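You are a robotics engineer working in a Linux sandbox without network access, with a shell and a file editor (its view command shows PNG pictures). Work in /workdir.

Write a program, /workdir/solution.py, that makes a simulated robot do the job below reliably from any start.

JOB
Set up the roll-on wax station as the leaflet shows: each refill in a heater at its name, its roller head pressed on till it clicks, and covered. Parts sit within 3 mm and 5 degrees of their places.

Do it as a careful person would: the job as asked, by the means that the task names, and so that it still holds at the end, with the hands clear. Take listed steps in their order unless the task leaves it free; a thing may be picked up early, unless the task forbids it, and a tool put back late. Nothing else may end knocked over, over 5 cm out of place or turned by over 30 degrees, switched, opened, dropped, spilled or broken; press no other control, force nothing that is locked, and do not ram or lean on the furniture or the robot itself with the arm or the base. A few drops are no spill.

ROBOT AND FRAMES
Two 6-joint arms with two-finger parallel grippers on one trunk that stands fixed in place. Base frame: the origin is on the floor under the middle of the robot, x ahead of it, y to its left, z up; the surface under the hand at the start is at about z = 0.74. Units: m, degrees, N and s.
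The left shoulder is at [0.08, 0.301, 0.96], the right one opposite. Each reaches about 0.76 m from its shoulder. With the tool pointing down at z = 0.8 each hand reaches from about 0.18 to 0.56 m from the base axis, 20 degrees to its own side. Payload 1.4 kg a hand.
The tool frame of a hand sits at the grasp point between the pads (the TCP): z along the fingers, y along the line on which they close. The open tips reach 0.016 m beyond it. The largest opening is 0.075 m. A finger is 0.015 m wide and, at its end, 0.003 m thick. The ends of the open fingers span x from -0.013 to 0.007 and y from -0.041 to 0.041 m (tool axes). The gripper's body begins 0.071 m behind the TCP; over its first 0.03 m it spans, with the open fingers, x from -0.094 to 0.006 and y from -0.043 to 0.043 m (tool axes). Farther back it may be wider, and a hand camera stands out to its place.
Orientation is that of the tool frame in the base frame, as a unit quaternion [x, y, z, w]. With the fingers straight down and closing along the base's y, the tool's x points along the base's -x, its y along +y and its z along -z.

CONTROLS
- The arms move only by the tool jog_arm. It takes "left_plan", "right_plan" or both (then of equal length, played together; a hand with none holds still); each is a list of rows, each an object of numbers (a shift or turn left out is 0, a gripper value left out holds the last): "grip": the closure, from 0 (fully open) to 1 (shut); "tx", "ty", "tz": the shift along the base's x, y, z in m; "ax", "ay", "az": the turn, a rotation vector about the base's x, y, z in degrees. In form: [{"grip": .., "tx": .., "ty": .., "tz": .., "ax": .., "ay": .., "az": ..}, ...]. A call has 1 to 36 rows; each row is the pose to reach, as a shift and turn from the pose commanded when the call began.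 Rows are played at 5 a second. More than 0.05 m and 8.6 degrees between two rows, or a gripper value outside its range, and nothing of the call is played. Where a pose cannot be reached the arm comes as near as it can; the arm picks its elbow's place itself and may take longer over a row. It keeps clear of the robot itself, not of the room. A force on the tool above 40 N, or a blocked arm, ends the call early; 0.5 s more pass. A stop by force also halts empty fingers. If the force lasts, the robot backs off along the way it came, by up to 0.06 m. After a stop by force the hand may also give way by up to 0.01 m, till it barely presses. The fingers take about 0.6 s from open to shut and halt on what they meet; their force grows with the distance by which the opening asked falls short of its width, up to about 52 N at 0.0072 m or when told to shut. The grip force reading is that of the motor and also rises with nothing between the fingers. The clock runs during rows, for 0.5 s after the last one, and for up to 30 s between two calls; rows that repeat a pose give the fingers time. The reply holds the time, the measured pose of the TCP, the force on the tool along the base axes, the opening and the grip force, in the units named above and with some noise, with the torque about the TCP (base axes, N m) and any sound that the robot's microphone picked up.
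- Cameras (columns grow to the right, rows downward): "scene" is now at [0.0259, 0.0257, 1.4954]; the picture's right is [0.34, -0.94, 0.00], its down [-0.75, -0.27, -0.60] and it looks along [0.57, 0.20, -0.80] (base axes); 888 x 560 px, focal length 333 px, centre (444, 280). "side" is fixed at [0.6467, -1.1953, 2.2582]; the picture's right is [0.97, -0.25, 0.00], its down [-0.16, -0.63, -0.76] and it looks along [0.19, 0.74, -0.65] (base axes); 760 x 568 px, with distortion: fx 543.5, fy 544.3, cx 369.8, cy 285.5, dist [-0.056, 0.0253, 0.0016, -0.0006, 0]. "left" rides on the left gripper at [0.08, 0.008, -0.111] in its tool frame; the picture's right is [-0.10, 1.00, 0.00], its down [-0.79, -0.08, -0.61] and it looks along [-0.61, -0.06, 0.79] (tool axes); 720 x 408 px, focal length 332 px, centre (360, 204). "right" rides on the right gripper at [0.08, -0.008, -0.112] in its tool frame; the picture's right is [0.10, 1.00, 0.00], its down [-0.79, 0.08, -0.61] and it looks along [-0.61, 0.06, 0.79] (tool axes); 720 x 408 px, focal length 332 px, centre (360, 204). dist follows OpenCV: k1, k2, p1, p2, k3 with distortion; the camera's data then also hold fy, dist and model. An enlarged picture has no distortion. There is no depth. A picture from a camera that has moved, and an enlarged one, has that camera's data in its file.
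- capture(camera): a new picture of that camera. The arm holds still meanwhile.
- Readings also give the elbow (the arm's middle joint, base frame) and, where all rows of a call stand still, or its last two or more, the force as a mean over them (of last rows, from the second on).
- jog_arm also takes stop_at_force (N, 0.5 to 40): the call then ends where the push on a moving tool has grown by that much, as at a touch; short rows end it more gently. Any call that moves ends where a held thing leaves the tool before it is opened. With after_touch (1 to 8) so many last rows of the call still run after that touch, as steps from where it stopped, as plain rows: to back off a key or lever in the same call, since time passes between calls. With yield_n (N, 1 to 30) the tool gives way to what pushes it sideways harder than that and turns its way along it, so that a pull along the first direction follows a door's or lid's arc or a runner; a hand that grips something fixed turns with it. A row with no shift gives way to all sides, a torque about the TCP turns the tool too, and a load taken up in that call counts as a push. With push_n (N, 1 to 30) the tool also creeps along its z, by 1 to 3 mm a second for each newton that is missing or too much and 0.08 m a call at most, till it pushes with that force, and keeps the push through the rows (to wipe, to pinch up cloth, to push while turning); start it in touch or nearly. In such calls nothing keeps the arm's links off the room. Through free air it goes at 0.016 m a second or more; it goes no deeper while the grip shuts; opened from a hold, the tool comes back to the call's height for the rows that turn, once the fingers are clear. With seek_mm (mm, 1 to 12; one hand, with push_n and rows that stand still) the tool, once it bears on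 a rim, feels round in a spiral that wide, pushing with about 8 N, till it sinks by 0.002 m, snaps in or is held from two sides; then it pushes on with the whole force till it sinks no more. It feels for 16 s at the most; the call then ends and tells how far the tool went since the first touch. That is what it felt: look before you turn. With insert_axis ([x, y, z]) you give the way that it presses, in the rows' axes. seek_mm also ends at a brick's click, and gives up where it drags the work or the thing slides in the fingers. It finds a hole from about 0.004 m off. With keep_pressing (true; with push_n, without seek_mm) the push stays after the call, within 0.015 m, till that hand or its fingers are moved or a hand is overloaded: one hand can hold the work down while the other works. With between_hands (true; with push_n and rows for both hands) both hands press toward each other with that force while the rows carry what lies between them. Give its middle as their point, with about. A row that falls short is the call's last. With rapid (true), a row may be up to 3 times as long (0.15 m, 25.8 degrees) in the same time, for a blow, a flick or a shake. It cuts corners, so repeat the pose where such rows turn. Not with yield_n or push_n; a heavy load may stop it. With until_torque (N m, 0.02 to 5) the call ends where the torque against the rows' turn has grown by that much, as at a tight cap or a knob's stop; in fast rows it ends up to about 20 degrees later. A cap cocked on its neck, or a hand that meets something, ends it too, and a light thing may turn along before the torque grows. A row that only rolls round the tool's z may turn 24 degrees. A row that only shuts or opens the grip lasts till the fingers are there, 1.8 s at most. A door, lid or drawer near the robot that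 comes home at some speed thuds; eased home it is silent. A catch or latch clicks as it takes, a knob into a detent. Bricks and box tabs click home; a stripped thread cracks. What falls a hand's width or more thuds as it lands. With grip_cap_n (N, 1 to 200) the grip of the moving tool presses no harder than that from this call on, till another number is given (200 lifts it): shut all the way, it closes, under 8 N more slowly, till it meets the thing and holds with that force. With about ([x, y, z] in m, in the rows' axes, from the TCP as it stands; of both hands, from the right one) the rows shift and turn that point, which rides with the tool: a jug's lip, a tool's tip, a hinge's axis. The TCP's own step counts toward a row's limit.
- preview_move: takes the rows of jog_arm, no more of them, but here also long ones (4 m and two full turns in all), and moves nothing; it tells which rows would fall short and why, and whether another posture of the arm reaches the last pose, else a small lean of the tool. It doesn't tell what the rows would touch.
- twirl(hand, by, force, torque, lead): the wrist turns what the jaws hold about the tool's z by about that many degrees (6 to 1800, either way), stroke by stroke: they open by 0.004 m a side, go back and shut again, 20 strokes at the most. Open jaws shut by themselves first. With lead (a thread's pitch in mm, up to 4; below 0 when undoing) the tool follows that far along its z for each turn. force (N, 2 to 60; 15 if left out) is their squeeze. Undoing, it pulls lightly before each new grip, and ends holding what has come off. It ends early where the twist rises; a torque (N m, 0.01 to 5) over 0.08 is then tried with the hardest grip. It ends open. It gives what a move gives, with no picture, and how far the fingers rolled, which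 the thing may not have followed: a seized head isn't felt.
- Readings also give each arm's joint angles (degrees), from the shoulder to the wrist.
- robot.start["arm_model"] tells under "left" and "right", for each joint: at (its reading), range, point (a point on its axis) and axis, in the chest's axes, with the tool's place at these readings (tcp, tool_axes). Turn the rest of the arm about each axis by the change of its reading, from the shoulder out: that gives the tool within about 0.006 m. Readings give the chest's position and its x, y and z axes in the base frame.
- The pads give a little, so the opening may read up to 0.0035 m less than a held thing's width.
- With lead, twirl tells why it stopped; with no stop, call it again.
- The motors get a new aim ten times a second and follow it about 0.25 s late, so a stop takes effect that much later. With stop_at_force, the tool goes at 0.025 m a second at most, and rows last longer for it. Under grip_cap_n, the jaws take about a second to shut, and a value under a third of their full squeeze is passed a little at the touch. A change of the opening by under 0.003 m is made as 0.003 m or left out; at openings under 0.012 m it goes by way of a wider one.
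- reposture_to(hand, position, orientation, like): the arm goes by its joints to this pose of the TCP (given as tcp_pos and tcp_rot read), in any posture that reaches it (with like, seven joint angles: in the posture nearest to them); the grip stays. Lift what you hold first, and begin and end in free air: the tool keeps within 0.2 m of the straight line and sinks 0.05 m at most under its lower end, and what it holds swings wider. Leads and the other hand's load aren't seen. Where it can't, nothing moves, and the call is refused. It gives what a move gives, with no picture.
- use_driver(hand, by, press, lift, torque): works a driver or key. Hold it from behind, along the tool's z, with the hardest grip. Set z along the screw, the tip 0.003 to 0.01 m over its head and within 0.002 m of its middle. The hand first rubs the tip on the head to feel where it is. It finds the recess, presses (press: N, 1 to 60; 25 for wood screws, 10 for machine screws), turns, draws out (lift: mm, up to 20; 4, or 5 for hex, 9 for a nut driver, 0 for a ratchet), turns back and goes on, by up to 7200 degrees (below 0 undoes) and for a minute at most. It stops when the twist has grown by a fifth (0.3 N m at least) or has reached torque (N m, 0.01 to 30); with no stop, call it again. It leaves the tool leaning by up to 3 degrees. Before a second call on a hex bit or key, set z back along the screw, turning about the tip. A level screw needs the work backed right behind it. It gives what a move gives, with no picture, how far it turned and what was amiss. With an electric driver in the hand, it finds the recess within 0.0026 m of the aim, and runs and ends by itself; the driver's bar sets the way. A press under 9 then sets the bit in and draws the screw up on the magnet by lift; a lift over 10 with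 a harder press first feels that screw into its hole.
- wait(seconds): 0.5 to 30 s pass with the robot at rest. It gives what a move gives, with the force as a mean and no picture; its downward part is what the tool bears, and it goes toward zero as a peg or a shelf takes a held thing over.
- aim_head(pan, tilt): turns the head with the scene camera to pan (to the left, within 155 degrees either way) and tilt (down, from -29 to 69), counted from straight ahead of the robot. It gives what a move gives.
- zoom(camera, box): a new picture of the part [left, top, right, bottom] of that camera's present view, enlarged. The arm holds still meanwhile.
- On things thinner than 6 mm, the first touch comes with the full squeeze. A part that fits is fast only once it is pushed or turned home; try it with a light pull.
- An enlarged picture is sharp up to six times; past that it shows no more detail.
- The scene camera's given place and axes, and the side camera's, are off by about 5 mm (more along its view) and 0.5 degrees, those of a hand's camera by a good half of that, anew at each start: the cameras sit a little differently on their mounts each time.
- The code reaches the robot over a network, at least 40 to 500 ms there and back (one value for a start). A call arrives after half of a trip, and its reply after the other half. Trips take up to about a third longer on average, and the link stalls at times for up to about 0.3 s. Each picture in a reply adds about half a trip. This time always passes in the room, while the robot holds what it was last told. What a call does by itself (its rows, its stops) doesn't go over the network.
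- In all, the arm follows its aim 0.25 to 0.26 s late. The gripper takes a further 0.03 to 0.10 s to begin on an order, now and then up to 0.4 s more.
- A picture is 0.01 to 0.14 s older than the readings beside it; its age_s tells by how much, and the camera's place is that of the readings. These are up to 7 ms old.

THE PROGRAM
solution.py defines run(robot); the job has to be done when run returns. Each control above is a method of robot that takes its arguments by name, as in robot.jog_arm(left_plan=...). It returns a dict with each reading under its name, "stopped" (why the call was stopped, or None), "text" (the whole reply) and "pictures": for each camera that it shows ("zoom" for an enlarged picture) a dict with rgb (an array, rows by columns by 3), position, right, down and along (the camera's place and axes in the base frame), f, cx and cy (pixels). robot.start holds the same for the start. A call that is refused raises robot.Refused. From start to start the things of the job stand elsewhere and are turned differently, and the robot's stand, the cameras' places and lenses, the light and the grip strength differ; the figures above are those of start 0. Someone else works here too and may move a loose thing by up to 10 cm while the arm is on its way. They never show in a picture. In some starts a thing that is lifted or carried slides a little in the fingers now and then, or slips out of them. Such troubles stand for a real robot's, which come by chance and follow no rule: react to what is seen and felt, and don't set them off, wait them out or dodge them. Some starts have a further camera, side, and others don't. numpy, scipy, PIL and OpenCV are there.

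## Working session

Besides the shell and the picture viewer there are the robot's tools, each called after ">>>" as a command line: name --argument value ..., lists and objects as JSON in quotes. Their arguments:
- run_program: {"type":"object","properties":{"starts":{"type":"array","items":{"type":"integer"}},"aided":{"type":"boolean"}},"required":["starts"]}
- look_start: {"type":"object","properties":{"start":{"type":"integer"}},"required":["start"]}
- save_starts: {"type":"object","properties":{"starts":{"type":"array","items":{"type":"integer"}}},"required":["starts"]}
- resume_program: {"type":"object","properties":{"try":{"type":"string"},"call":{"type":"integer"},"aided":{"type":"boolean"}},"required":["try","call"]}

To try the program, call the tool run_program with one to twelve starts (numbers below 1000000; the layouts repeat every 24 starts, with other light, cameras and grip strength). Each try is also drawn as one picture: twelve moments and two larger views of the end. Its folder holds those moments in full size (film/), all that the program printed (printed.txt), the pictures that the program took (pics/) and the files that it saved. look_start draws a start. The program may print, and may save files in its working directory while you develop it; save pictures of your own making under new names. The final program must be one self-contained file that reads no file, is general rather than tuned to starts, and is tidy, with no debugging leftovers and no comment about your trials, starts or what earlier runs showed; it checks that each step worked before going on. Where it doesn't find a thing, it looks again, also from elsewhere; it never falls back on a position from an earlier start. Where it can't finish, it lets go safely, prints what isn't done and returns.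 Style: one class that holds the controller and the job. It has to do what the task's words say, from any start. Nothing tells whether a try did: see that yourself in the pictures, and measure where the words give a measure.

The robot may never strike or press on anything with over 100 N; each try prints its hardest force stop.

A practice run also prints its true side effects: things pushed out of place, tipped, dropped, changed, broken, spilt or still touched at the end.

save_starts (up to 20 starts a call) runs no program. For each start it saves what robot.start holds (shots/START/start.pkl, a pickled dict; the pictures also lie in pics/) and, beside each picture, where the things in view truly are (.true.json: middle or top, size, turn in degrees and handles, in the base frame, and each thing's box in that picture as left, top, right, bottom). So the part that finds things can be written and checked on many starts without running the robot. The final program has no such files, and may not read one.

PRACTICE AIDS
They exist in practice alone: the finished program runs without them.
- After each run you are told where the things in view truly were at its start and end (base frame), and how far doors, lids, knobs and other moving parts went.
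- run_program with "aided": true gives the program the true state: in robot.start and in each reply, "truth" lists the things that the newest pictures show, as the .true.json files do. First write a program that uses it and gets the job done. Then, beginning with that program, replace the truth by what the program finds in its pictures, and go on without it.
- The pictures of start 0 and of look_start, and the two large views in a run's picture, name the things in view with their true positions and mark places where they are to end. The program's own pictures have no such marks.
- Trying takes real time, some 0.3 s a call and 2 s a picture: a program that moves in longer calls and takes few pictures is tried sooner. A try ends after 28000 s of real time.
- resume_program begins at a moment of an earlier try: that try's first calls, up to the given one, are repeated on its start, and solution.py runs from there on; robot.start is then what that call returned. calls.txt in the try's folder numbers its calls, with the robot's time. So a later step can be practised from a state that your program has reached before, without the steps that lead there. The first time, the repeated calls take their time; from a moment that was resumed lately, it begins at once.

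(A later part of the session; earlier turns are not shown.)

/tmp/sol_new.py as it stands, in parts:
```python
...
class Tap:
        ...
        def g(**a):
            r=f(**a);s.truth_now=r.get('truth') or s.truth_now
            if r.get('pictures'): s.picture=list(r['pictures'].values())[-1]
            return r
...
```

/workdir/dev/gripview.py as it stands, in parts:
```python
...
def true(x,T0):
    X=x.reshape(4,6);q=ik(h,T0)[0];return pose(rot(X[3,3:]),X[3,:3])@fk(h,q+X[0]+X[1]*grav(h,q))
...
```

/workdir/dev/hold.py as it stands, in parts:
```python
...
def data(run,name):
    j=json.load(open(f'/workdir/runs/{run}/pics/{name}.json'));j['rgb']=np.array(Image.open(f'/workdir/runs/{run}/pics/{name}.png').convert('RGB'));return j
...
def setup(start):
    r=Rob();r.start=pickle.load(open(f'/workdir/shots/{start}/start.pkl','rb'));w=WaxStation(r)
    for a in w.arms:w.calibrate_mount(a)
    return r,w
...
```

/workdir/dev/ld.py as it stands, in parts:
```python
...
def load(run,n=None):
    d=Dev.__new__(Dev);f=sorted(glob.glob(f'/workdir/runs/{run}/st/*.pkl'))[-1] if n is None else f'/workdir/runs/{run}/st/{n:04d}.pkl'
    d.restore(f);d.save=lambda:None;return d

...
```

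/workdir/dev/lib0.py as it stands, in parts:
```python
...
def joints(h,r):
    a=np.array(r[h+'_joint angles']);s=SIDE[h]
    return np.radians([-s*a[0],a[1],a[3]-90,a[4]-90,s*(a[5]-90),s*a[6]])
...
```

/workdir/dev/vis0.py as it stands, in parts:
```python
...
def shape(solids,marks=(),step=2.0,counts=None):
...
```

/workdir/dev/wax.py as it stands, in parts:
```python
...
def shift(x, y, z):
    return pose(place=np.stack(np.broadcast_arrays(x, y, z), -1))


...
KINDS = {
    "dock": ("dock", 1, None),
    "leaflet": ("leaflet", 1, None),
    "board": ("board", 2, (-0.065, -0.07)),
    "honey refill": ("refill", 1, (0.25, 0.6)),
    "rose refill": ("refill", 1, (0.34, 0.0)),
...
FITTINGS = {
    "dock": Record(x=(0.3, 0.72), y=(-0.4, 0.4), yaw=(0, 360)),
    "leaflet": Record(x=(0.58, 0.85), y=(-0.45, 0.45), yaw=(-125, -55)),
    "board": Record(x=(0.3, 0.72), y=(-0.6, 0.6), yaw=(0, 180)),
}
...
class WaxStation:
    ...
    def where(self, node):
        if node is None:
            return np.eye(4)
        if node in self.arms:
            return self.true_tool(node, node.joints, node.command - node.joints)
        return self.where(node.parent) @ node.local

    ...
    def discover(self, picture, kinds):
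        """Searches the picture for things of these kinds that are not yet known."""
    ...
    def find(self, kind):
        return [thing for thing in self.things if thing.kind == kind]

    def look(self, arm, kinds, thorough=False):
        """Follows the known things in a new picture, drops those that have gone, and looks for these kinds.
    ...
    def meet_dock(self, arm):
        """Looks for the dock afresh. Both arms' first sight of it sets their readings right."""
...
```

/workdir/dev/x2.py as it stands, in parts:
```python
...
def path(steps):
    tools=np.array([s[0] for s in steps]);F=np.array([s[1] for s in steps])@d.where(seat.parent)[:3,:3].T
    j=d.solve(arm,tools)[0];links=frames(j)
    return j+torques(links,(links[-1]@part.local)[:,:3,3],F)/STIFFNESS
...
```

```bash
cd /workdir; cat src/d_picture.py
```

```text
# Matching the models to pictures. A view is a thing's pose in the camera's frame.

def camera_pose(data):
    left, _, right = np.linalg.svd(np.transpose([data["right"], data["down"], data["along"]]))
    return pose(left @ right, data["position"])


def lens_of(data):
    return Record(focal=data["f"], centre=np.array([data["cx"], data["cy"]]) - 0.5,
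                  size=np.array(data["rgb"].shape[1::-1]))


def make_picture(data):
    """A picture with its brightness, redness and yellowness on a logarithmic scale."""
    mix = np.array([[0.3, 1.0, 0.4], [0.5, -1.0, 0.4], [0.2, 0.0, -0.8]], "f4")
    tone = np.log(data["rgb"].astype("f4") + 25) @ mix
    return Record(tone=cv2.GaussianBlur(tone, (0, 0), 0.7), **vars(lens_of(data)))


def project(picture, points):
    return picture.focal * points[..., :2] / np.maximum(points[..., 2:], 0.01) + picture.centre


def within(picture, pixels, border=4):
    return ((pixels > border) & (pixels < picture.size - border)).all(-1)


def hidden(planes, eye, points, slack):
    """Which lines of sight pass through the convex hull."""
    near, far = planes[:, :3] @ eye + planes[:, 3] + slack, points @ planes[:, :3].T + planes[:, 3] + slack
    crossing = near / (near - far + 1e-12)
    enters, leaves = np.where(near > 0, crossing, 0).max(1), np.where(far > 0, crossing, 1).min(1)
    return ~((near > 0) & (far > 0)).any(1) & (enters < leaves)


def own_edges(shape, view):
    """The edge points that would show with nothing else in the way."""
    eye = -view[:3, 3] @ view[:3, :3]
    turned = (unit(eye - shape.points)[:, None] * shape.normals).sum(2)
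    index = np.flatnonzero((turned.prod(1) < 0) | (shape.sharp & (turned.min(1) > 0.1)))
    if len(shape.hulls) > 1:
        for planes in shape.hulls:
            index = index[~hidden(planes, eye, shape.points[index], 0.2 * MM)]
    return index


def unblocked(points, blockers):
    """Which points, given in the camera's frame, lie behind none of the (hulls, view) blockers."""
    free = np.ones(len(points), bool)
    for hulls, view in blockers:
        back = inv(view)
        for planes in hulls:
            free &= ~hidden(planes, back[:3, 3], apply(back, points), -0.8 * MM)
    return free


def past_balls(points, centres, radii):
    """Which points, given in the camera's frame, lie behind none of the balls."""
    nearest = np.clip(points @ centres.T / (points ** 2).sum(1)[:, None], 0, 1)[..., None] * points[:, None]
    return (norm(nearest - centres, axis=2) >= radii).all(1)


def trace(picture, shape, view, index):
    """Edge points in the camera's frame, their pixels and the directions across the edges."""
    points, tangents = apply(view, shape.points[index]), shape.tangents[index] @ view[:3, :3].T
    along = unit(tangents[:, :2] - points[:, :2] / points[:, 2:] * tangents[:, 2:])
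    return points, project(picture, points), along[:, ::-1] * [1, -1]


def profiles(picture, pixels, across, reach):
    """Places and strengths of the picture's edges on short lines across the model's edges."""
    steps = np.arange(-reach - 2, reach + 3)
    tone = 0
    for aside in (-1.5, 0, 1.5):
        line = ((pixels + aside * across[:, ::-1] * [1, -1])[:, None] + steps[:, None] * across[:, None]).astype("f4")
        tone = tone + cv2.remap(picture.tone, line, None, cv2.INTER_LINEAR, borderMode=cv2.BORDER_REPLICATE) / 3
    slope = norm(tone[:, 2:] - tone[:, :-2], axis=2)
    before, here, after = slope[:, :-2], slope[:, 1:-1], slope[:, 2:]
    peak = (here > before) & (here >= after) & (here > 0.02)
    places = steps[2:-2] + peak * 0.5 * (before - after) / np.minimum(before - 2 * here + after, -1e-9)
    return places, peak * here ** 2 / (here ** 2 + 0.06 ** 2) * (0.5 + 0.5 * here / (here + 0.25))


def backing(places, strengths, spot, width):
    """The edges' votes for a spot on each line, and how well they back it."""
    votes = strengths * np.exp(-0.5 * ((places - spot) / width) ** 2)
    return votes, votes.sum(1) / (votes.sum(1) + 0.15)


def match(picture, shape, view, leeway, expected, doubt, in_sight):
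    """Fits a shape to the edges, from within leeway of view, with a prior (expected, doubt) on its pose."""
    prior, draws = inv(doubt), np.random.default_rng(0).normal(0, 1.3, (6, 1500))
    grain = max(1, 0.3 * MM * picture.focal / apply(view, shape.middle[None])[0, 2])
    for stage, width in enumerate(grain * np.array([2.5, 2.5, 1.5, 1.0, 0.9])):
        if stage < 3:
            every = own_edges(shape, view)
            points = apply(view, shape.points[every])
            index = every[within(picture, project(picture, points)) & in_sight(points)]
            if len(index) < 20:
                return None
        points, pixels, across = trace(picture, shape, view, index)
        pull = np.c_[across, -(across * points[:, :2]).sum(1) / points[:, 2]] * picture.focal / points[:, 2:]
        pull = pull @ view[:3, :3]
        slopes = np.c_[pull, np.cross(shape.points[index], pull)]
        if stage == 0:
            trials = np.linalg.cholesky(leeway) @ draws
            moves = slopes @ trials
            if moves.std() > 1.5:
                reach = int(min(3 * moves.std() + 3, 40 * grain))
                merit = cv2.GaussianBlur(profiles(picture, pixels, across, reach)[1], (0, 1), 1 + moves.std() / 8)
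                found = np.take_along_axis(merit, np.clip(np.rint(moves).astype(int) + reach, 0, 2 * reach), 1)
                view = view @ twist(trials[:, np.argmax(found.mean(0) * (1 - 0.004 * (draws ** 2).sum(0)))])
            continue
        places, strengths = profiles(picture, pixels, across, int(2.5 * width) + 2)
        worth = min(1, shape.step * picture.focal / points[:, 2].mean() / 5) / width ** 2
        astray, step = untwist(inv(expected) @ view), np.zeros(6)
        for _ in range(3):
            votes, support = backing(places, strengths, (slopes @ step)[:, None], width)
            weighted = slopes.T * support * worth
            information = weighted @ slopes + prior
            step = np.linalg.solve(information, weighted @ ((votes * places).sum(1) / (votes.sum(1) + 1e-9))
                                   - prior @ astray)
        view = view @ twist(step)
    astray, around = untwist(inv(expected) @ view), profiles(picture, pixels[::2], across[::2], int(8 * width))
    beside = np.mean([backing(*around, side * 5 * width, width)[1] for side in (1, -1)])
    return Record(view=view, doubt=inv(information), surprise=np.sqrt(astray @ prior @ astray),
                  pixels=pixels, each=support,  #D
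                  support=support.mean() / shape.clarity, shown=len(index) / len(every),
                  contrast=support.mean() - beside, merit=(support - 0.45).sum())


def silhouette(picture, shape, view):
    """The mask of the pixels that a thing covers."""
    mask = np.zeros(picture.size[::-1], "u1")
    corners = apply(view, shape.corners)
    if corners[:, 2].min() > 0.01:
        outline = cv2.convexHull(np.rint(np.clip(project(picture, corners), -5000, 5000) * 8).astype("i4"))
        cv2.fillConvexPoly(mask, outline, 1, shift=3)
    return mask


def colour_map(picture, colour):
    """How well each pixel fits a colour. White things are grey and brighter than what lies around them."""
    tone = cv2.GaussianBlur(picture.tone, (0, 0), 1) - picture.neutral
    light, hue = tone[..., 0], tone[..., 1:]
    if colour is None:
        span = int(picture.focal * 0.2)
        around = cv2.morphologyEx(light, cv2.MORPH_OPEN, np.ones((span, span), "u1"))
        return np.clip(np.maximum(light - 0.1, light - around - 0.12) / 0.15, 0, 1) * (norm(hue, axis=2) < 0.055)
    colour = np.array(colour, "f4")
    nearest = np.clip(hue @ colour / (colour @ colour), 0.8, 1.2)[..., None] * colour
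    return np.exp(-0.5 * (norm(hue - nearest, axis=2) / (0.012 + 0.16 * norm(colour))) ** 2) * (light > -1.2)


def edge_maps(tone):
    """For eight directions, how clearly an edge runs across each near every pixel."""
    along_x, along_y = cv2.Sobel(tone, -1, 1, 0) / 4, cv2.Sobel(tone, -1, 0, 1) / 4
    xx, yy, xy = (cv2.GaussianBlur(product.sum(2), (0, 0), 0.6)
                  for product in (along_x ** 2, along_y ** 2, along_x * along_y))
    maps = [np.maximum((xx - yy) * np.cos(angle) + 2 * xy * np.sin(angle), 0) / (xx + yy + 0.12 ** 2)
            for angle in np.arange(8) * np.pi / 4]
    return np.array([cv2.GaussianBlur(layer.astype("f4") ** 2, (0, 0), 0.9) for layer in maps])


def distinct(found, shape):
    """The best eight of these (score, pose) pairs that differ from each other."""
    best = []
    for _, place in sorted(found, key=lambda entry: -entry[0]):
        if len(best) < 8 and all(norm(apply(place, shape.corners) - apply(other, shape.corners), axis=1).max()
                                 > 0.35 * norm(shape.half[:2]) for other in best):
            best.append(place)
    return best


def scan(picture, camera, shape, colour, bounds):
    """The best places within the bounds for a large thing, by its upper edges and its colour."""
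    coarse = Record(focal=picture.focal / 4, centre=(picture.centre - 1.5) / 4, size=picture.size // 4)
    tone, colour, clear = (cv2.resize(layer.astype("f4"), tuple(coarse.size), interpolation=cv2.INTER_AREA)
                           for layer in (picture.tone, colour, picture.open))
    maps = np.concatenate([edge_maps(tone * 1.5) - 0.1, [colour - 0.6]]) * (clear > 0.99)
    maps[:, [0, -1]] = maps[:, :, [0, -1]] = 0
    upper = np.flatnonzero(shape.sharp & (shape.normals[..., 2].max(1) > 0.4))
    upper = upper[np.linspace(0, len(upper) - 1, 48).astype(int)]
    points = np.vstack([shape.points[upper], shape.middle + 0.7 * (shape.points[upper[::4]] - shape.middle)])
    back, grid = inv(camera), np.reshape(np.mgrid[slice(*bounds.x, 0.01), slice(*bounds.y, 0.01), TABLE:1], (3, -1)).T
    grid = grid[within(coarse, project(coarse, apply(back, grid)), -15)]
    found = []
    for lying in turn(2, radians(np.arange(*bounds.yaw, 3))) if len(grid) else ():
        seen = (apply(back, grid)[:, None] + points @ (back @ lying)[:3, :3].T).astype("f4")
        tangents = (shape.tangents[upper] @ (back @ lying)[:3, :3].T).astype("f4")
        along = tangents[:, :2] * seen[:, :48, 2:] - seen[:, :48, :2] * tangents[:, 2:]
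        layer = np.rint(np.arctan2(-along[..., 0], along[..., 1]) * 8 / np.pi).astype(int) % 8
        u, v = np.moveaxis(np.rint(project(coarse, seen)).clip(0, coarse.size - 1).astype(int), -1, 0)
        score = maps[layer, v[:, :48], u[:, :48]].mean(1) + 0.25 * maps[8, v[:, 48:], u[:, 48:]].mean(1)
        found.append((score.max(), pose(place=grid[score.argmax()]) @ lying))
    return distinct(found, shape)


def sweep(picture, camera, shape, colour, seed, floor, ways):
    """The best places for a part that lies on the floor under the seed pixel, turned in one of these ways."""
    ray = unit(np.r_[seed - picture.centre, picture.focal])
    axes = Rotation.align_vectors([ray], [UP])[0].as_matrix()
    eye, heights = camera @ pose(axes), -apply(ways, shape.corners - shape.middle)[..., 2].min(1)
    if eye[2, 2] > -0.2:
        return []
    depths = (floor + heights - eye[2, 3]) / eye[2, 2]
    focal, reach, half = 27 * depths.min() / norm(shape.half), 18, 64
    close = Record(focal=focal, centre=np.full(2, half - 0.5), size=np.full(2, 2 * half))
    lenses = [np.c_[np.eye(3, 2) * f, np.r_[c, 1]] for f, c in ((picture.focal, picture.centre),
                                                                (3 * focal, np.full(2, 3 * half - 0.5)))]
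    layers = cv2.warpPerspective(np.dstack([picture.tone, colour]), lenses[1] @ axes.T @ inv(lenses[0]),
                                 (6 * half, 6 * half), borderMode=cv2.BORDER_REPLICATE)
    layers = cv2.resize(layers, (2 * half, 2 * half), interpolation=cv2.INTER_AREA)
    maps = np.concatenate([edge_maps(layers[..., :3]), layers[None, ..., 3]])
    windows = np.lib.stride_tricks.sliding_window_view(maps, (2 * reach + 1,) * 2, (1, 2))
    found = []
    for lying, depth in zip(ways, depths):
        view = shift(0, 0, depth) @ pose(eye[:3, :3].T) @ lying @ pose(place=-shape.middle)
        index = own_edges(shape, view)
        _, pixels, across = trace(close, shape, view, index[::len(index) // 70 + 1])
        layer = np.rint(np.arctan2(across[:, 1], across[:, 0]) * 8 / np.pi).astype(int) % 8
        rim = project(close, apply(view, shape.skin))
        inner = np.vstack([pixels[::2], rim[::len(rim) // 20 + 1]])
        (u, v), (inner_u, inner_v) = (np.clip(np.rint(spots).astype(int) - reach, 0, 2 * (half - reach) - 1).T
                                      for spots in (pixels, half + 0.72 * (inner - half)))
        score = windows[layer, v, u].mean(0) * (0.1 + windows[8, inner_v, inner_u].mean(0))
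        down, right = np.unravel_index(score.argmax(), score.shape)
        sight = eye[:3, :3] @ [right - reach, down - reach, focal]
        middle = eye[:3, 3] + sight * depth * eye[2, 2] / sight[2]
        found.append((score.max(), pose(place=middle) @ lying @ pose(place=-shape.middle)))
    return distinct(found, shape)


def gaps_to(boxes, centres, radii=0):
    """For each row of balls, the least gap to each of the boxes."""
    gaps = np.ones((len(centres), len(boxes)))
    low, high = centres.min((0, 1)), centres.max((0, 1))
    for column, (frame, half) in enumerate(boxes):
        if norm(frame[:3, 3] - np.clip(frame[:3, 3], low, high)) < norm(half) + 0.1:
            beyond = abs((centres - frame[:3, 3]) @ frame[:3, :3]) - half
            outside = np.sqrt((np.maximum(beyond, 0) ** 2).sum(-1))
            gaps[:, column] = (outside + np.minimum(beyond.max(-1), 0) - radii).min(-1)
    return gaps


class Setback(Exception):
    """A step went otherwise than planned, and has to be looked at anew."""
```

```bash
cd /workdir; ls runs/063_start115; head -40 runs/063_start115/calls.txt | cut -c1-200; ls runs/063_start115/pics | grep png | head -50 | tr '\n' ' '; cat dev/hold.py; cat dev/drops.py
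```

```text
calls.txt
film
film.png
pics
printed.txt
solution.py
1 3.0 s jog_arm
2 6.9 s jog_arm
3 12.7 s jog_arm
4 12.8 s capture
5 19.3 s jog_arm
6 19.4 s capture
7 23.6 s jog_arm
8 23.7 s capture
9 25.3 s zoom
10 26.0 s zoom
11 28.5 s zoom
12 29.1 s zoom
13 29.7 s zoom
14 37.8 s jog_arm
15 37.8 s capture
16 39.9 s zoom
17 43.4 s zoom
18 46.4 s jog_arm
19 50.4 s jog_arm
20 50.5 s capture
21 54.8 s jog_arm
22 54.9 s capture
23 55.7 s zoom
24 56.4 s zoom
25 61.2 s zoom
26 67.7 s jog_arm
27 67.8 s capture
28 69.6 s zoom
29 70.7 s zoom
30 71.7 s zoom
31 77.8 s jog_arm
32 81.8 s jog_arm
33 82.0 s capture
34 87.5 s jog_arm
35 87.6 s capture
36 90.4 s zoom
37 104.5 s zoom
38 118.0 s zoom
39 124.5 s zoom
40 132.2 s jog_arm
000_left.png 000_right.png 000_scene.png 000_side.png 006_left.png 009_left.png 011_left.png 012_zoom.png 014_zoom.png 015_zoom.png 016_zoom.png 017_zoom.png 020_left.png 021_zoom.png 022_zoom.png 027_right.png 029_right.png 030_zoom.png 032_zoom.png 033_zoom.png 037_right.png 038_zoom.png 039_zoom.png 040_zoom.png 044_right.png 047_right.png 048_zoom.png 049_zoom.png 051_zoom.png 053_zoom.png 057_right.png 058_zoom.png 059_zoom.png 063_right.png 064_zoom.png 069_left.png 073_right.png 074_zoom.png 075_zoom.png 076_zoom.png 078_zoom.png 079_zoom.png 080_zoom.png 082_zoom.png 083_zoom.png 087_left.png 090_left.png 094_right.png 095_zoom.png 096_zoom.png import sys,pickle,json,time
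from PIL import Image
exec(open('/workdir/dev/wax.py').read())
def data(run,name):
    j=json.load(open(f'/workdir/runs/{run}/pics/{name}.json'));j['rgb']=np.array(Image.open(f'/workdir/runs/{run}/pics/{name}.png').convert('RGB'));return j
class Rob:
    def capture(s,camera): return {'pictures':{camera:s.d}}
def setup(start):
    r=Rob();r.start=pickle.load(open(f'/workdir/shots/{start}/start.pkl','rb'));w=WaxStation(r)
    for a in w.arms:w.calibrate_mount(a)
    return r,w
def draw(d,p,w,part,view):
    im=d['rgb'][...,::-1].copy();idx=own_edges(part.shape,view);pts=apply(view,part.shape.points[idx]);ok=w.sight_test(p.arm,part,view)(pts)
    for q,o in zip(project(p,pts),ok):cv2.circle(im,tuple(q.round().astype(int).tolist()),1,(255,0,0) if o else (0,0,255),-1)
    return im
if __name__=='__main__':
    r,w=setup(101);arm=w.arms[1];run='058_start101'
    part=w.new_thing('honey refill');w.things.append(part);arm.opening=0.0246;arm.load=part
    r.d=data(run,'210_right');p=w.photograph(arm)
    G=grasps(part.kind);g=np.argmin([np.abs((w.where(arm)@inv(t))[2,2]-1)+abs(t[2,3]-0.11)+wd for t,wd in zip(G.tools,G.widths)])
    w.put(part,arm,inv(G.tools[g]));w.loosen(part,w.wobble(part,arm,(2.5,.6,2.5),(1,3,1)));nom=part.local.copy()
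    of=w.fit
    def fit(*a,**k):
        f=of(*a,**k);F.append(f);return f
    w.fit=fit;ims=[]
    for n in ['210_right','212_right','217_right','223_right','228_right','234_right']:
        r.d=data(run,n);p=w.photograph(arm);F=[];t=time.process_time();w.track(p)
        print(n,len(F),round(time.process_time()-t,1),[(round(f.support,2),round(f.shown,2),round(f.surprise,1),round(f.merit)) for f in F[:2] if f],part in p.seen,part.lost,(untwist(inv(nom)@part.local)*([1000]*3+[57.3]*3)).round(1))
        ims.append(draw(r.d,p,w,part,w.relative(part,arm.camera)[0])[:330,200:520])
    cv2.imwrite('/tmp/m.png',np.hstack(ims))
{}
```

```bash
cd /workdir; cat src/e_filter.py; sed -n 1,236p src/f_motion.py
```

```text
    # What is where

    def new_node(self, parent, local, doubt, **fields):
        """A frame that hangs on an arm, on another node or (None) on the table, with its place in the filter."""
        return Record(key=object(), parent=parent, local=local, slots=self.new_slots(doubt), **fields)

    def new_slots(self, doubt):
        first = len(self.covariance)
        self.covariance = np.pad(self.covariance, (0, len(doubt)))
        self.covariance[first:, first:] = doubt
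        return np.arange(first, first + len(doubt))

    def other(self, arm):
        return self.arms[arm is self.arms[0]]

    @staticmethod
    def shoulder(arm, error):
        return arm.base @ twist(error[..., -6:]) @ pose(place=error[..., DRIFT])

    def true_tool(self, arm, joints, lag=0, error=None):
        error = arm.error if error is None else error
        return self.shoulder(arm, error) @ forward(joints + deviation(joints, lag, error))

    def where(self, node):
        if node is None:
            return np.eye(4)
        if node in self.arms:
            return self.true_tool(node, node.joints, node.command - node.joints)
        return self.where(node.parent) @ node.local

    def sensitivity(self, node):
        """How the node's pose, in its own axes, changes with the filter's state."""
        slopes = np.zeros((6, len(self.covariance)))
        if node in self.arms:
            nudged = self.true_tool(node, node.joints, node.command - node.joints,
                                    node.error + 1e-5 * np.eye(len(node.error)))
            slopes[:, node.slots] = untwist(inv(self.where(node)) @ nudged).T / 1e-5
        elif node is not None:
            slopes = adjoint(inv(node.local)) @ self.sensitivity(node.parent)
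            slopes[:, node.slots] += np.eye(6)
        return slopes

    def relative(self, node, reference):
        """The node's pose seen from the reference, and its sensitivity."""
        view = inv(self.where(reference)) @ self.where(node)
        return view, self.sensitivity(node) - adjoint(inv(view)) @ self.sensitivity(reference)

    def absorb(self, node, reference, view, doubt, noise):
        """Takes in that the node, give or take the noise, has this pose and doubt seen from the reference."""
        expected, slopes = self.relative(node, reference)
        shared = self.covariance @ slopes.T
        weight = inv(slopes @ shared + noise)
        wanted = view @ twist(-noise @ weight @ untwist(inv(expected) @ view))
        gain = shared @ inv(slopes @ shared + 1e-14 * np.eye(6))
        for _ in range(2):
            change = gain @ untwist(inv(self.where(node)) @ self.where(reference) @ wanted)
            for arm in self.arms:
                arm.error += change[arm.slots]
            for each in self.things + [arm.camera for arm in self.arms]:
                each.local = each.local @ twist(change[each.slots])
        self.covariance -= shared @ (weight - weight @ doubt @ weight) @ shared.T
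        self.covariance = (self.covariance + self.covariance.T) / 2

    def assume(self, node, reference, view, noise):
        """Takes in a measured or known pose of the node."""
        expected, slopes = self.relative(node, reference)
        prior = slopes @ self.covariance @ slopes.T + 1e-14 * np.eye(6)
        doubt = inv(inv(prior) + inv(noise))
        self.absorb(node, reference, expected @ twist(doubt @ inv(noise) @ untwist(inv(expected) @ view)), doubt,
                    1e-14 * np.eye(6))

    def put(self, thing, parent, local):
        """Forgets what was known of the thing's place, and gives it a new one."""
        thing.parent, thing.local = parent, local
        self.covariance[thing.slots] = self.covariance[:, thing.slots] = 0

    def wobble(self, thing, reference, length, angle, pivot=None):
        """The covariance of a thing that may be off by these mm and degrees along the reference's axes."""
        pivot = thing.shape.middle if pivot is None else pivot
        axes = adjoint(pose((inv(self.where(thing)) @ self.where(reference))[:3, :3], pivot))
        return axes @ spread(np.array(length), np.array(angle)) @ axes.T

    def widened(self, slots, doubt):
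        """A doubt on some slots as a covariance of the whole state."""
        whole = np.zeros_like(self.covariance)
        whole[np.ix_(slots, slots)] = doubt
        return whole

    def loosen(self, thing, doubt):
        self.covariance += self.widened(thing.slots, doubt)

    def tipping(self, part):
        """How far the stack of a seated part may lean in its pocket while it is touched."""
        while part.kind != "sleeve":
            part = part.parent
        return self.widened(part.slots, self.wobble(part, part, (0.4, 0.4, 0.1), (1.2, 1.2, 0.6), 0.012 * UP))

    def straighten(self):
        """Takes the stacks to stand as they do when nothing touches them."""
        for part in sum(self.stacks, []):
            self.put(part, part.parent, part.home)
            self.loosen(part, self.wobble(part, part, (0.4, 0.4, 0.2), (0.3, 0.3, 0.7)))

    # Moving

    def call(self, control, **arguments):
        """Uses a control and takes in its readings."""
        try:
            reply = getattr(self.robot, control)(**arguments)
        except self.robot.Refused as refusal:
            raise Setback(f"the robot refused: {refusal}") from refusal
        self.clicked |= any(sound in str(reply.get("heard")) for sound in ("snap", "click"))
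        for arm in self.arms:
            if f"{arm.name}_tcp_pos" in reply:
                self.take_reading(arm, self.read_tool(arm.name, reply))
                arm.opening, arm.angles = reply[f"{arm.name}_gripper_width"], reply[f"{arm.name}_joint angles"]
        return reply

    @staticmethod
    def read_tool(hand, reply):
        return pose(Rotation.from_quat(reply[f"{hand}_tcp_rot"]).as_matrix(), reply[f"{hand}_tcp_pos"])

    def take_reading(self, arm, tool):
        joints = inverse(inv(arm.base) @ tool)[0]
        kept = np.exp(-abs(joints - arm.joints).max() / FADING)
        slots = arm.slots[REMAINDER]
        arm.error[REMAINDER] *= kept
        self.covariance[slots] *= kept[:, None]
        self.covariance[:, slots] *= kept
        self.covariance[slots, slots] += (1 - kept ** 2) * ARM_DOUBT[REMAINDER] ** 2
        arm.joints = joints

    def solve(self, arm, tool):
        """The readings at which the true tool has that pose, and their distance from the limits."""
        joints, margin = inverse(inv(self.shoulder(arm, arm.error)) @ tool)
        joints = joints - deviation(joints, 0, arm.error)
        return joints, np.minimum(margin, np.minimum(joints - LOWEST, HIGHEST - joints).min(-1))

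    def play(self, arm, commands, opening=None, **options):
        """Plays joint commands as rows, with more rows where the steps would be too long; then sets the opening."""
        path = np.vstack([arm.command, commands])
        while True:
            steps = offset(forward(path[1:]), forward(path[:-1]))
            long = np.flatnonzero((norm(steps[:, :3], axis=1) > 0.048) | (norm(steps[:, 3:], axis=1) > radians(8.3)))
            if not len(long):
                break
            path = np.insert(path, long + 1, (path[long] + path[long + 1]) / 2, 0)
        for first in range(1, len(path), 35):
            batch = path[first:first + 35]
            rows = [dict(zip(("tx", "ty", "tz", "ax", "ay", "az"), np.r_[row[:3], np.degrees(row[3:])].tolist()))
                    for row in offset(forward(batch), forward(arm.command))]
            if opening is not None and first + 35 >= len(path):
                rows.append(dict(rows[-1], grip=float(np.clip(1 - opening / OPENING, 0, 1))))
            reply = self.call("jog_arm", **{f"{arm.name}_plan": rows}, **options)
            self.played(arm, path[first - 1:first + 35], reply)  #D
            arm.command = batch[-1]
            for each in self.arms if reply["stopped"] else ():
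                each.command = each.joints.copy()
            arm.adrift |= bool(reply["stopped"]) or "out of reach" in reply["text"]
            if arm.load and ("left the tool" in (reply["stopped"] or "") or arm.opening < arm.held_width - 0.006):
                part = self.unload(arm)
                part.lost = True
                raise Setback(f"the {part.kind} has slipped from the fingers")
            if reply["stopped"]:
                raise Setback(f"the {arm.name} arm was {reply['stopped']}")
        return reply

    def anchor(self, arm):
        """Sends an arm that was stopped to where it is, so that its commanded pose is known again."""
        if arm.adrift:
            self.play(self.other(arm), [self.other(arm).joints])
            joints, tool = arm.joints, arm.base @ forward(arm.joints)
            reply = self.call("reposture_to", hand=arm.name, position=tool[:3, 3].tolist(), like=list(arm.angles),
                              orientation=Rotation.from_matrix(tool[:3, :3]).as_quat().tolist())
            self.note("anchored", np.degrees(arm.joints - joints), reply["text"][:60])  #D
            arm.adrift = bool(reply["stopped"])
            arm.command = (arm.joints if arm.adrift else joints).copy()

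    def unload(self, arm):
        """Takes what the hand held to stay where it is."""
        part, arm.load = arm.load, None
        self.detach(part)
        return part

    def detach(self, part):
        self.put(part, None, self.where(part))
        self.loosen(part, self.wobble(part, None, 3, 3))

    def follow(self, arm, path, start=None, **options):
        """Leads the joints along a path, each with the head start that its friction takes."""
        lead, commands = np.clip((arm.command - arm.joints) / FRICTION, -1, 1), []
        last = arm.joints if start is None else start
        for joints in path:
            lead = np.clip(lead + (joints - last) / radians(0.1), -1, 1)
            commands.append(joints + lead * FRICTION)
            last = joints
        return self.play(arm, commands, **options)

    def balls(self, arm, joints, opening):
        """Centres and radii of balls that cover the arm and its hand."""
        links = frames(joints + deviation(joints, 0, arm.error))
        base, hand = self.shoulder(arm, arm.error), hand_balls(round(opening, 3))
        centres, radii = arm_balls(links)
        return apply(base, np.concatenate([apply(links[-1], hand[:, :3]), centres], -2)), np.r_[hand[:, 3], radii]

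    def floors(self):
        """The table and the boards, as boxes: (pose of the middle, half the size)."""
        return [TABLE_TOP] + [(board.local @ frame, half) for board in self.find("board")
                              for frame, half in board.shape.boxes]

    def obstacles(self, without=()):
        """Everything else to keep clear of, as boxes."""
        boxes = ROOM + [UNSEEN_PARTS] * self.searching + [UNSEEN_LEAFLET] * self.missing("leaflet")
        for thing in self.things:
            if thing not in without and thing.parent not in self.arms and thing.kind != "board":
                place = self.where(thing)
                boxes = boxes + [(place @ frame, half) for frame, half in thing.shape.boxes]
        return boxes

    def clearance(self, arm, joints, opening, boxes, planned=False):
        """For each of these postures, now or as planned for later, the gaps to the floors, the arms and each box."""
        centres, radii = self.balls(arm, joints, opening)
        floors = self.floors()
        gaps = gaps_to(floors + boxes, centres, radii)
        if arm.load and not planned:
            skins = apply(self.true_tool(arm, joints) @ arm.load.local, arm.load.shape.skin)
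            gaps = np.minimum(gaps, gaps_to(floors + boxes, skins))
        camera = centres[:, len(hand_balls(0)) - 1, None]
        own = (norm(camera - centres[:, -12:-3], axis=-1) - radii[-12:-3]).min(1) - 0.02
        other = self.other(arm)
        theirs, their_radii = self.balls(other, other.rest if planned else other.joints, other.opening)
        near = norm(centres[:, radii > 0.012, None] - theirs[their_radii > 0.012], axis=-1)
        near = (near - their_radii[their_radii > 0.012]).min((1, 2)) - 0.08
        return np.c_[gaps[:, :len(floors)].min(1), own, near, gaps[:, len(floors):]]

    def route(self, arm, goal):
        """A free path of the joints to the goal, raised at its ends where need be, or None."""
        boxes, ends = self.obstacles(), np.array([arm.joints, goal])
        gaps = self.clearance(arm, ends, arm.opening, boxes)
        lifted = ends
        for height in (0.02, 0.04, 0.06):
            joints, margin = inverse(shift(0, 0, height) @ forward(ends))
            lifted = np.where(margin[:, None] > 0, joints, lifted)
        raised = [ends, lifted] + [lifted + radians([0, -back, fold, 0, 0, 0])
                                   for back, fold in ((7, 0), (16, 0), (28, 5), (42, 20))]
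        best, least = None, 0.02
        for first, second in sorted(np.ndindex(6, 6), key=sum):
            corners = np.array([ends[0], raised[min(first, 1)][0], raised[first][0], raised[second][1],
                                raised[min(second, 1)][1], goal]).clip(LOWEST + 0.01, HIGHEST - 0.01)
            path = np.concatenate([np.linspace(a, b, 12) for a, b in zip(corners, corners[1:])])
            steps = offset(forward(path[1:]), forward(path[:-1]))
            way = np.r_[0, np.cumsum(np.maximum(norm(steps[:, :3], axis=1), norm(steps[:, 3:], axis=1) * 0.3))]
            share = np.linspace(0, 1, int(way[-1] / 0.03) + 3)[1:]
            share = way[-1] * share - min(way[-1], 0.3) * 0.11 * np.sin(2 * np.pi * share)
            path = np.transpose([np.interp(share, way, column) for column in path.T])
            needed = np.minimum(gaps[0] + 0.1 * share[:, None], gaps[1] + 0.1 * (way[-1] - share[:, None]))
            found = self.clearance(arm, path, arm.opening, boxes)
            short = (np.minimum(needed, 0.03) - 0.005 - found).max()
            if short <= 0:
                return path
            if short < least and (found > np.minimum(gaps.min(0), 0.006) - 2 * MM).all():
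                best, least = path, short
        return best

    def travel(self, arm, goal, **options):
        path = self.route(arm, goal)
        if path is None:
            raise Setback(f"the {arm.name} arm finds no free way")
        self.follow(arm, path, **options)

    def park(self, arm):
        if abs(arm.joints - arm.rest).max() > radians(6):
            self.travel(arm, arm.rest)

    def aim(self, arm, point, reach, earlier, slant=0):
        """Takes the hand's camera to a free place above the point, away from the earlier ones, and adds it to them."""
        around, steep, spin = np.reshape(np.meshgrid(radians(np.arange(0, 360, 20)), radians([12, 24, 36, 48, 58]),
                                                     radians(np.arange(0, 360, 20))), (3, -1))
        cameras = (pose(place=point) @ turn(2, around) @ turn(1, steep) @ shift(0, 0, reach) @ DOWN @ turn(2, spin)
                   @ turn(0, radians(-18)))
        joints, margin = self.solve(arm, cameras @ inv(arm.camera.local))
        cost = abs(steep - radians(slant)) + 0.25 * abs(joints - arm.joints).max(1) + 0.2 * abs(joints[:, 4:]).sum(1)
        for place in earlier:
            cost += 1.5 * np.exp(-(norm(cameras[:, :3, 3] - place, axis=1) / (0.45 * reach)) ** 2)
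        usable = np.flatnonzero(margin > radians(4))
        if len(usable):
            usable = usable[self.clearance(arm, joints[usable], arm.opening, self.obstacles()).min(1) > 0.035]
        for choice in usable[np.argsort(cost[usable])][:8]:
            path = self.route(arm, joints[choice])
            if path is not None:
                self.follow(arm, path, opening=None if arm.load else 0.004)
                earlier.append(self.where(arm.camera)[:3, 3])
                return True
        return False

    def glide(self, arm, tools, step=0.012, **options):
        """Moves the true tool in straight lines through these poses."""
        path, last = [], self.true_tool(arm, arm.joints)
        for tool in tools:
            motion = offset(tool, last)
            count = int(max(norm(motion[:3]), norm(motion[3:]) * 0.2) / step) + 1
            path.append(between(last, tool, np.arange(1, count + 1) / count))
            last = tool
        joints, margin = self.solve(arm, np.concatenate(path))
        if margin.min() < radians(-4):
            raise Setback(f"the {arm.name} arm does not reach")
        return self.follow(arm, joints, **options)

    def lift(self, arm, height):
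        """Raises the tool straight up as far as the arm reaches, and the rest of that height from the shoulder."""
        tools = shift(0, 0, np.linspace(0, height, 9)[1:]) @ self.where(arm)
        reached = np.cumprod(self.solve(arm, tools)[1] > 0.01).sum()
        if reached:
            self.glide(arm, [tools[reached - 1]])
        if reached < 6:
            self.follow(arm, arm.joints - np.outer(np.arange(1, 9 - reached) * height / 4, np.eye(6)[1]))

    def lift_clear(self, arm):
        """Raises what the hand holds until it is free of all that it stood in."""
        heights = np.arange(0.05, 0.14, 0.02)
        skins = apply(shift(0, 0, heights) @ self.where(arm.load), arm.load.shape.skin)
        self.lift(arm, heights[np.argmax(gaps_to(self.obstacles(), skins).min(1).clip(None, 0.008))])

    def settle(self, arm, tool, tolerance, point=(0, 0, 0), tries=4):
        """Works off what friction has left of the way, till the point of the tool is within the tolerance."""
        for _ in range(tries):
            miss = apply(tool, np.array([point])) - apply(self.where(arm), np.array([point]))
            if (abs(miss) < np.array(tolerance) * MM).all():
                break
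            wanted, margin = self.solve(arm, tool)
            error, lag = wanted - arm.joints, arm.command - arm.joints
            if margin < radians(-4) or norm(miss) > 0.025:
                raise Setback(f"the {arm.name} arm does not reach")
            push = np.where(error * lag > 0, np.maximum(abs(lag), FRICTION), FRICTION)
            self.play(arm, [np.where(abs(error) > radians(0.12), wanted + np.sign(error) * push, arm.command)])

    def grip(self, arm, opening, squeeze=200):
        return self.play(arm, [arm.command], opening=opening, grip_cap_n=squeeze)
```

```bash
cd /workdir; grep -n "def deviation" -A14 src/b_arm.py; cat > /tmp/c.py <<'E'
__name__='x'
exec(open('/workdir/dev/hold.py').read())
import glob,os
r,w=setup(115);arm=w.arms[0];run='063_start115'
names=sorted((os.path.basename(p)[:-4] for p in glob.glob(f'/workdir/runs/{run}/pics/*.png') if '/000' not in p),key=lambda n:int(n.split('_')[0]))
Q=list(names)
def cap(camera):
    while 'zoom' in Q[0]:Q.pop(0)
    n=Q.pop(0);d=data(run,n);r.n=n;r.full=d;print('CAPTURE',n);return {'pictures':{'left':d,'right':d}}
def zoom(camera,box):
    zs=[]
    for n in Q:
        if 'zoom' not in n:break
        d=data(run,n);s=d['f']/r.full['f'];c=np.array([r.full['cx']+(d['rgb'].shape[1]/2-d['cx'])/s,r.full['cy']+(d['rgb'].shape[0]/2-d['cy'])/s])
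        zs.append((norm(c-np.reshape(box,(2,2)).mean(0)),n,d))
    e,n,d=min(zs,key=lambda z:z[0]);print('  zoom',n,round(e));r.n=n;return {'pictures':{'zoom':d}}
r.capture=cap;r.zoom=zoom
w.park=lambda a:None;w.aim=lambda *a,**k:True
ot=w.take_reading
def tr(a,t): ot(a,t);a.command=a.joints.copy()
w.take_reading=tr
oi,of=w.identify,w.fit
def ident(p,t,places,colour):
    F=[]
    def fit(*a,**k):
        f=of(*a,**k);F.append(f);return f
    w.fit=fit;b=oi(p,t,places,colour);w.fit=of
    if t.kind=='cover' and b:
        c=w.where(p.arm.camera);g=lambda f:'up%.2f s%.2f m%.0f z%.1f'%((c@f.view)[2,2],f.support,f.merit,f.surprise)
        print('   ',r.n,(c@b.view@shift(0,0,.012))[:3,3].round(3),w.cover_axis.round(1),'BEST',g(b),'|',' ; '.join(g(f) if f else '-' for f in F[-11:]))
    return b
w.identify=ident
w.discover(w.meet_dock(arm),FITTINGS)
for k in (FITTINGS,KINDS,KINDS):
    w.look(arm,k);print('after look',Q[0],[(t.local[:3,3].round(3).tolist(),t.local[2,2].round(1)) for t in w.find('cover')])
E
python3 /tmp/c.py
```

```text
70:def deviation(joints, lag, error):
71-    """How far the links stand from where the motors read them, when these lag so far behind their commands."""
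72-    links = frames(joints)
73-    weight = sum(torques(links, links[j][..., :3, :] @ np.r_[place, 1], -9.8 * mass * UP) * (np.arange(6) <= j)
74-                 for j, place, mass in MASSES)
75-    load = weight - STIFFNESS * (lag - np.clip(lag, -1.5 * FRICTION, 1.5 * FRICTION))
76-    backlash = np.clip(lag / FRICTION, -1, 1)
77-    return error[..., :6] + error[..., 6:12] * load + error[..., 12:18] * backlash + error[..., 18:24]
78-
79-
80-@lru_cache(64)
81-def hand_balls(opening):
82-    """Balls (x, y, z, radius) in the tool frame that cover the fingers, the gripper and the camera."""
83-    profile = ((16, -1, 3, 2), (8, -8, 4, 2), (0, -15, 5, 3), (-10, -25, 8, 3), (-21, -36, 11, 4), (-33, -48, 17, 4),
84-               (-44, -63, 22, 4), (-53, -92, 26, 5))
CAPTURE 006_left
CAPTURE 009_left
after look 011_left []
CAPTURE 011_left
  zoom 012_zoom 68
  zoom 014_zoom 2
  zoom 012_zoom 1
  zoom 012_zoom 70
    012_zoom [0.373 0.323 0.758] [0. 0. 1.] BEST up1.00 s0.97 m54 z0.4 | up0.01 s0.96 m46 z2.0 ; up-0.01 s0.96 m46 z2.0 ; up0.26 s0.88 m43 z1.7 ; up1.00 s0.97 m54 z0.4 ; up-0.14 s0.68 m30 z0.9 ; up0.02 s0.90 m40 z2.1 ; up0.15 s0.82 m36 z1.3 ; up-0.04 s0.89 m39 z1.7 ; up-0.07 s0.95 m46 z0.7 ; up-1.00 s0.80 m50 z0.2 ; up-0.01 s0.94 m44 z1.4
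  zoom 015_zoom 0
    015_zoom [0.373 0.323 0.759] [0. 0. 1.] BEST up1.00 s0.93 m49 z0.5 | up-0.01 s0.75 m24 z1.3 ; up-0.01 s0.73 m21 z0.9 ; up1.00 s0.93 m49 z0.5 ; up0.10 s0.70 m21 z2.3 ; up-0.01 s0.51 m-3 z2.3 ; up-0.01 s0.74 m22 z1.4 ; up0.03 s0.39 m-18 z0.6 ; up-0.01 s0.45 m-9 z0.6 ; up0.06 s0.88 m38 z1.5 ; up-1.00 s0.70 m32 z0.1 ; up0.04 s0.92 m42 z1.0
    015_zoom [0.394 0.206 0.757] [0. 0. 1.] BEST up1.00 s0.98 m55 z0.4 | up-0.03 s0.96 m46 z0.6 ; up0.03 s0.96 m46 z0.6 ; up-0.01 s0.87 m43 z0.3 ; up1.00 s0.98 m55 z0.4 ; up-0.01 s0.76 m45 z0.3 ; up-0.01 s0.87 m43 z1.0 ; up-0.03 s0.96 m46 z1.3 ; up-0.02 s0.90 m41 z1.9 ; up0.09 s0.97 m48 z0.6 ; up-1.00 s0.83 m58 z0.4 ; up-0.00 s0.95 m46 z1.4
  zoom 016_zoom 1
    016_zoom [0.394 0.207 0.759] [0. 0. 1.] BEST up1.00 s0.96 m52 z0.6 | up0.02 s0.78 m27 z0.4 ; up-0.02 s0.78 m27 z0.4 ; up1.00 s0.96 m52 z0.6 ; up0.07 s0.72 m24 z2.0 ; up-0.06 s0.58 m10 z1.6 ; up-0.02 s0.75 m24 z5.7 ; up0.05 s0.67 m18 z1.4 ; up0.04 s0.77 m26 z5.9 ; up-0.06 s0.92 m42 z1.8 ; up-1.00 s0.74 m41 z0.0 ; up-0.01 s0.89 m39 z2.5
    016_zoom [0.445 0.41  0.769] [0. 0. 1.] BEST up0.07 s0.98 m39 z0.0 | up-0.07 s0.98 m39 z0.5 ; up0.05 s0.96 m28 z0.4 ; up1.00 s0.99 m23 z0.4 ; up0.01 s0.96 m39 z1.0 ; up0.01 s0.97 m39 z0.9 ; up1.00 s0.79 m12 z1.1 ; up1.00 s0.99 m23 z0.6 ; up1.00 s0.57 m2 z0.6 ; up0.02 s0.92 m38 z0.6 ; up0.07 s0.98 m39 z0.0 ; up-0.02 s0.98 m39 z0.7
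  zoom 017_zoom 0
    017_zoom [0.444 0.41  0.762] [0. 0. 1.] BEST up0.08 s0.94 m38 z1.0 | up1.00 s0.97 m24 z1.0 ; up0.08 s0.94 m38 z1.0 ; up-0.06 s0.92 m27 z0.5 ; up-0.02 s0.92 m36 z2.5 ; up-0.02 s0.86 m30 z0.8 ; up0.99 s0.53 m0 z1.2 ; up1.00 s0.18 m-15 z0.7 ; up1.00 s0.98 m19 z0.7 ; up-0.03 s0.86 m30 z0.6 ; up-0.09 s0.93 m37 z0.1 ; up0.03 s0.88 m32 z0.6
  zoom 012_zoom 93
  zoom 012_zoom 91
  zoom 012_zoom 66
  zoom 012_zoom 60
  zoom 016_zoom 101
  zoom 012_zoom 62
after look 012_zoom [([0.372, 0.323, 0.746], np.float64(1.0)), ([0.394, 0.206, 0.746], np.float64(1.0)), ([0.456, 0.413, 0.763], np.float64(0.1))]
CAPTURE 020_left
    020_left [0.444 0.421 0.76 ] [-1.  -0.2  0.1] BEST up-0.11 s0.94 m56 z0.5 | up1.00 s0.95 m57 z0.7 ; up1.00 s0.95 m58 z1.2 ; up1.00 s0.94 m60 z1.4 ; up1.00 s0.52 m-1 z0.4 ; up-0.02 s0.41 m-15 z0.4 ; up-0.02 s0.42 m-14 z0.3 ; up-0.05 s0.37 m-17 z0.6 ; up-0.09 s0.36 m-37 z0.7 ; up0.08 s0.75 m46 z0.4 ; up-1.00 s0.71 m38 z0.3 ; up-0.11 s0.94 m56 z0.5
  zoom 021_zoom 0
    021_zoom [0.444 0.421 0.761] [-1.  -0.2  0.1] BEST up-0.05 s0.89 m49 z0.3 | up1.00 s0.91 m52 z0.7 ; up1.00 s0.82 m40 z1.2 ; up1.00 s0.44 m-13 z0.9 ; up1.00 s0.46 m-8 z1.0 ; up0.04 s0.39 m-17 z0.4 ; up-0.07 s0.32 m-39 z1.2 ; up0.01 s0.41 m-15 z0.4 ; up0.01 s0.35 m-20 z0.8 ; up0.01 s0.86 m67 z0.2 ; up-1.00 s0.63 m20 z0.0 ; up-0.05 s0.89 m49 z0.3
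  zoom 022_zoom 12
after look 021_zoom [([0.374, 0.323, 0.748], np.float64(1.0)), ([0.394, 0.206, 0.747], np.float64(1.0)), ([0.456, 0.423, 0.761], np.float64(-0.0))]
```

```bash
cd /workdir; ls shots | tr '\n' ' '; python3 - <<'E'
import json,glob
j=json.load(open(glob.glob('/workdir/shots/0/pics/*scene*.true.json')[0]))
for t in (j if isinstance(j,list) else j.get('things',j)): print(str(t)[:200])
E
```

```text
0 1 10 101 11 115 12 13 14 15 16 17 18 2 20 21 22 23 24 25 26 27 28 29 3 30 31 32 33 34 35 4 5 6 7 8 9 {'name': 'wax heater dock', 'centre': [0.486, 0.042, 0.759], 'size': [0.26, 0.096, 0.038], 'yaw': -8.0, 'tilt': 0, 'foot_top_z': [0.74, 0.778], 'box': [460, 269, 531, 367]}
{'name': 'heater sleeve', 'centre': [0.493, 0.363, 0.798], 'size': [0.059, 0.035, 0.1], 'yaw': -71.0, 'tilt': 0, 'foot_top_z': [0.748, 0.848], 'box': [367, 253, 396, 287]}
{'name': 'honey wax refill', 'centre': [0.501, -0.137, 0.807], 'size': [0.049, 0.025, 0.119], 'yaw': -88.0, 'tilt': 0, 'foot_top_z': [0.748, 0.867], 'box': [558, 302, 594, 338]}
{'name': 'roller cover', 'centre': [0.362, 0.498, 0.76], 'size': [0.049, 0.025, 0.024], 'yaw': -136.0, 'tilt': 0, 'foot_top_z': [0.748, 0.772]}
{'name': 'heater sleeve', 'centre': [0.39, 0.268, 0.798], 'size': [0.059, 0.035, 0.1], 'yaw': -162.0, 'tilt': 0, 'foot_top_z': [0.748, 0.848], 'box': [388, 290, 409, 332]}
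{'name': 'rose wax refill', 'centre': [0.547, -0.212, 0.807], 'size': [0.049, 0.025, 0.119], 'yaw': -93.0, 'tilt': 0, 'foot_top_z': [0.748, 0.867], 'box': [590, 294, 630, 331]}
{'name': 'roller cover', 'centre': [0.36, 0.444, 0.76], 'size': [0.049, 0.025, 0.024], 'yaw': 39.0, 'tilt': 0, 'foot_top_z': [0.748, 0.772], 'box': [327, 308, 341, 321]}
{'name': 'heater sleeve', 'centre': [0.581, 0.348, 0.798], 'size': [0.059, 0.035, 0.1], 'yaw': 172.0, 'tilt': 0, 'foot_top_z': [0.748, 0.848], 'box': [388, 228, 412, 269]}
{'name': 'aloe wax refill', 'centre': [0.491, -0.288, 0.807], 'size': [0.049, 0.025, 0.119], 'yaw': -84.0, 'tilt': 0, 'foot_top_z': [0.748, 0.867], 'box': [621, 326, 668, 361]}
{'name': 'roller cover', 'centre': [0.413, 0.35, 0.76], 'size': [0.049, 0.025, 0.024], 'yaw': -91.0, 'tilt': 0, 'foot_top_z': [0.748, 0.772], 'box': [367, 297, 386, 312]}
{'name': 'wide roller head', 'centre': [0.343, -0.241, 0.751], 'size': [0.049, 0.025, 0.03], 'yaw': 76.0, 'tilt': 108, 'foot_top_z': [0.734, 0.768], 'box': [594, 398, 622, 422]}
{'name': 'medium roller head', 'centre': [0.395, -0.14, 0.759], 'size': [0.049, 0.025, 0.03], 'yaw': 75.0, 'tilt': 108, 'foot_top_z': [0.742, 0.776], 'box': [552, 361, 577, 382]}
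{'name': 'narrow roller head', 'centre': [0.451, -0.196, 0.759], 'size': [0.049, 0.025, 0.03], 'yaw': 83.0, 'tilt': 108, 'foot_top_z': [0.742, 0.776], 'box': [580, 349, 605, 367]}
{'name': 'right wax station board', 'centre': [0.492, -0.209, 0.748], 'size': [0.27, 0.23, 0.016], 'yaw': -93.0, 'tilt': 0, 'foot_top_z': [0.74, 0.756], 'box': [532, 291, 658, 411]}
{'name': 'left wax station board', 'centre': [0.475, 0.403, 0.744], 'size': [0.27, 0.23, 0.008], 'yaw': -80.0, 'tilt': 0, 'foot_top_z': [0.74, 0.748], 'box': [323, 247, 425, 324]}
```

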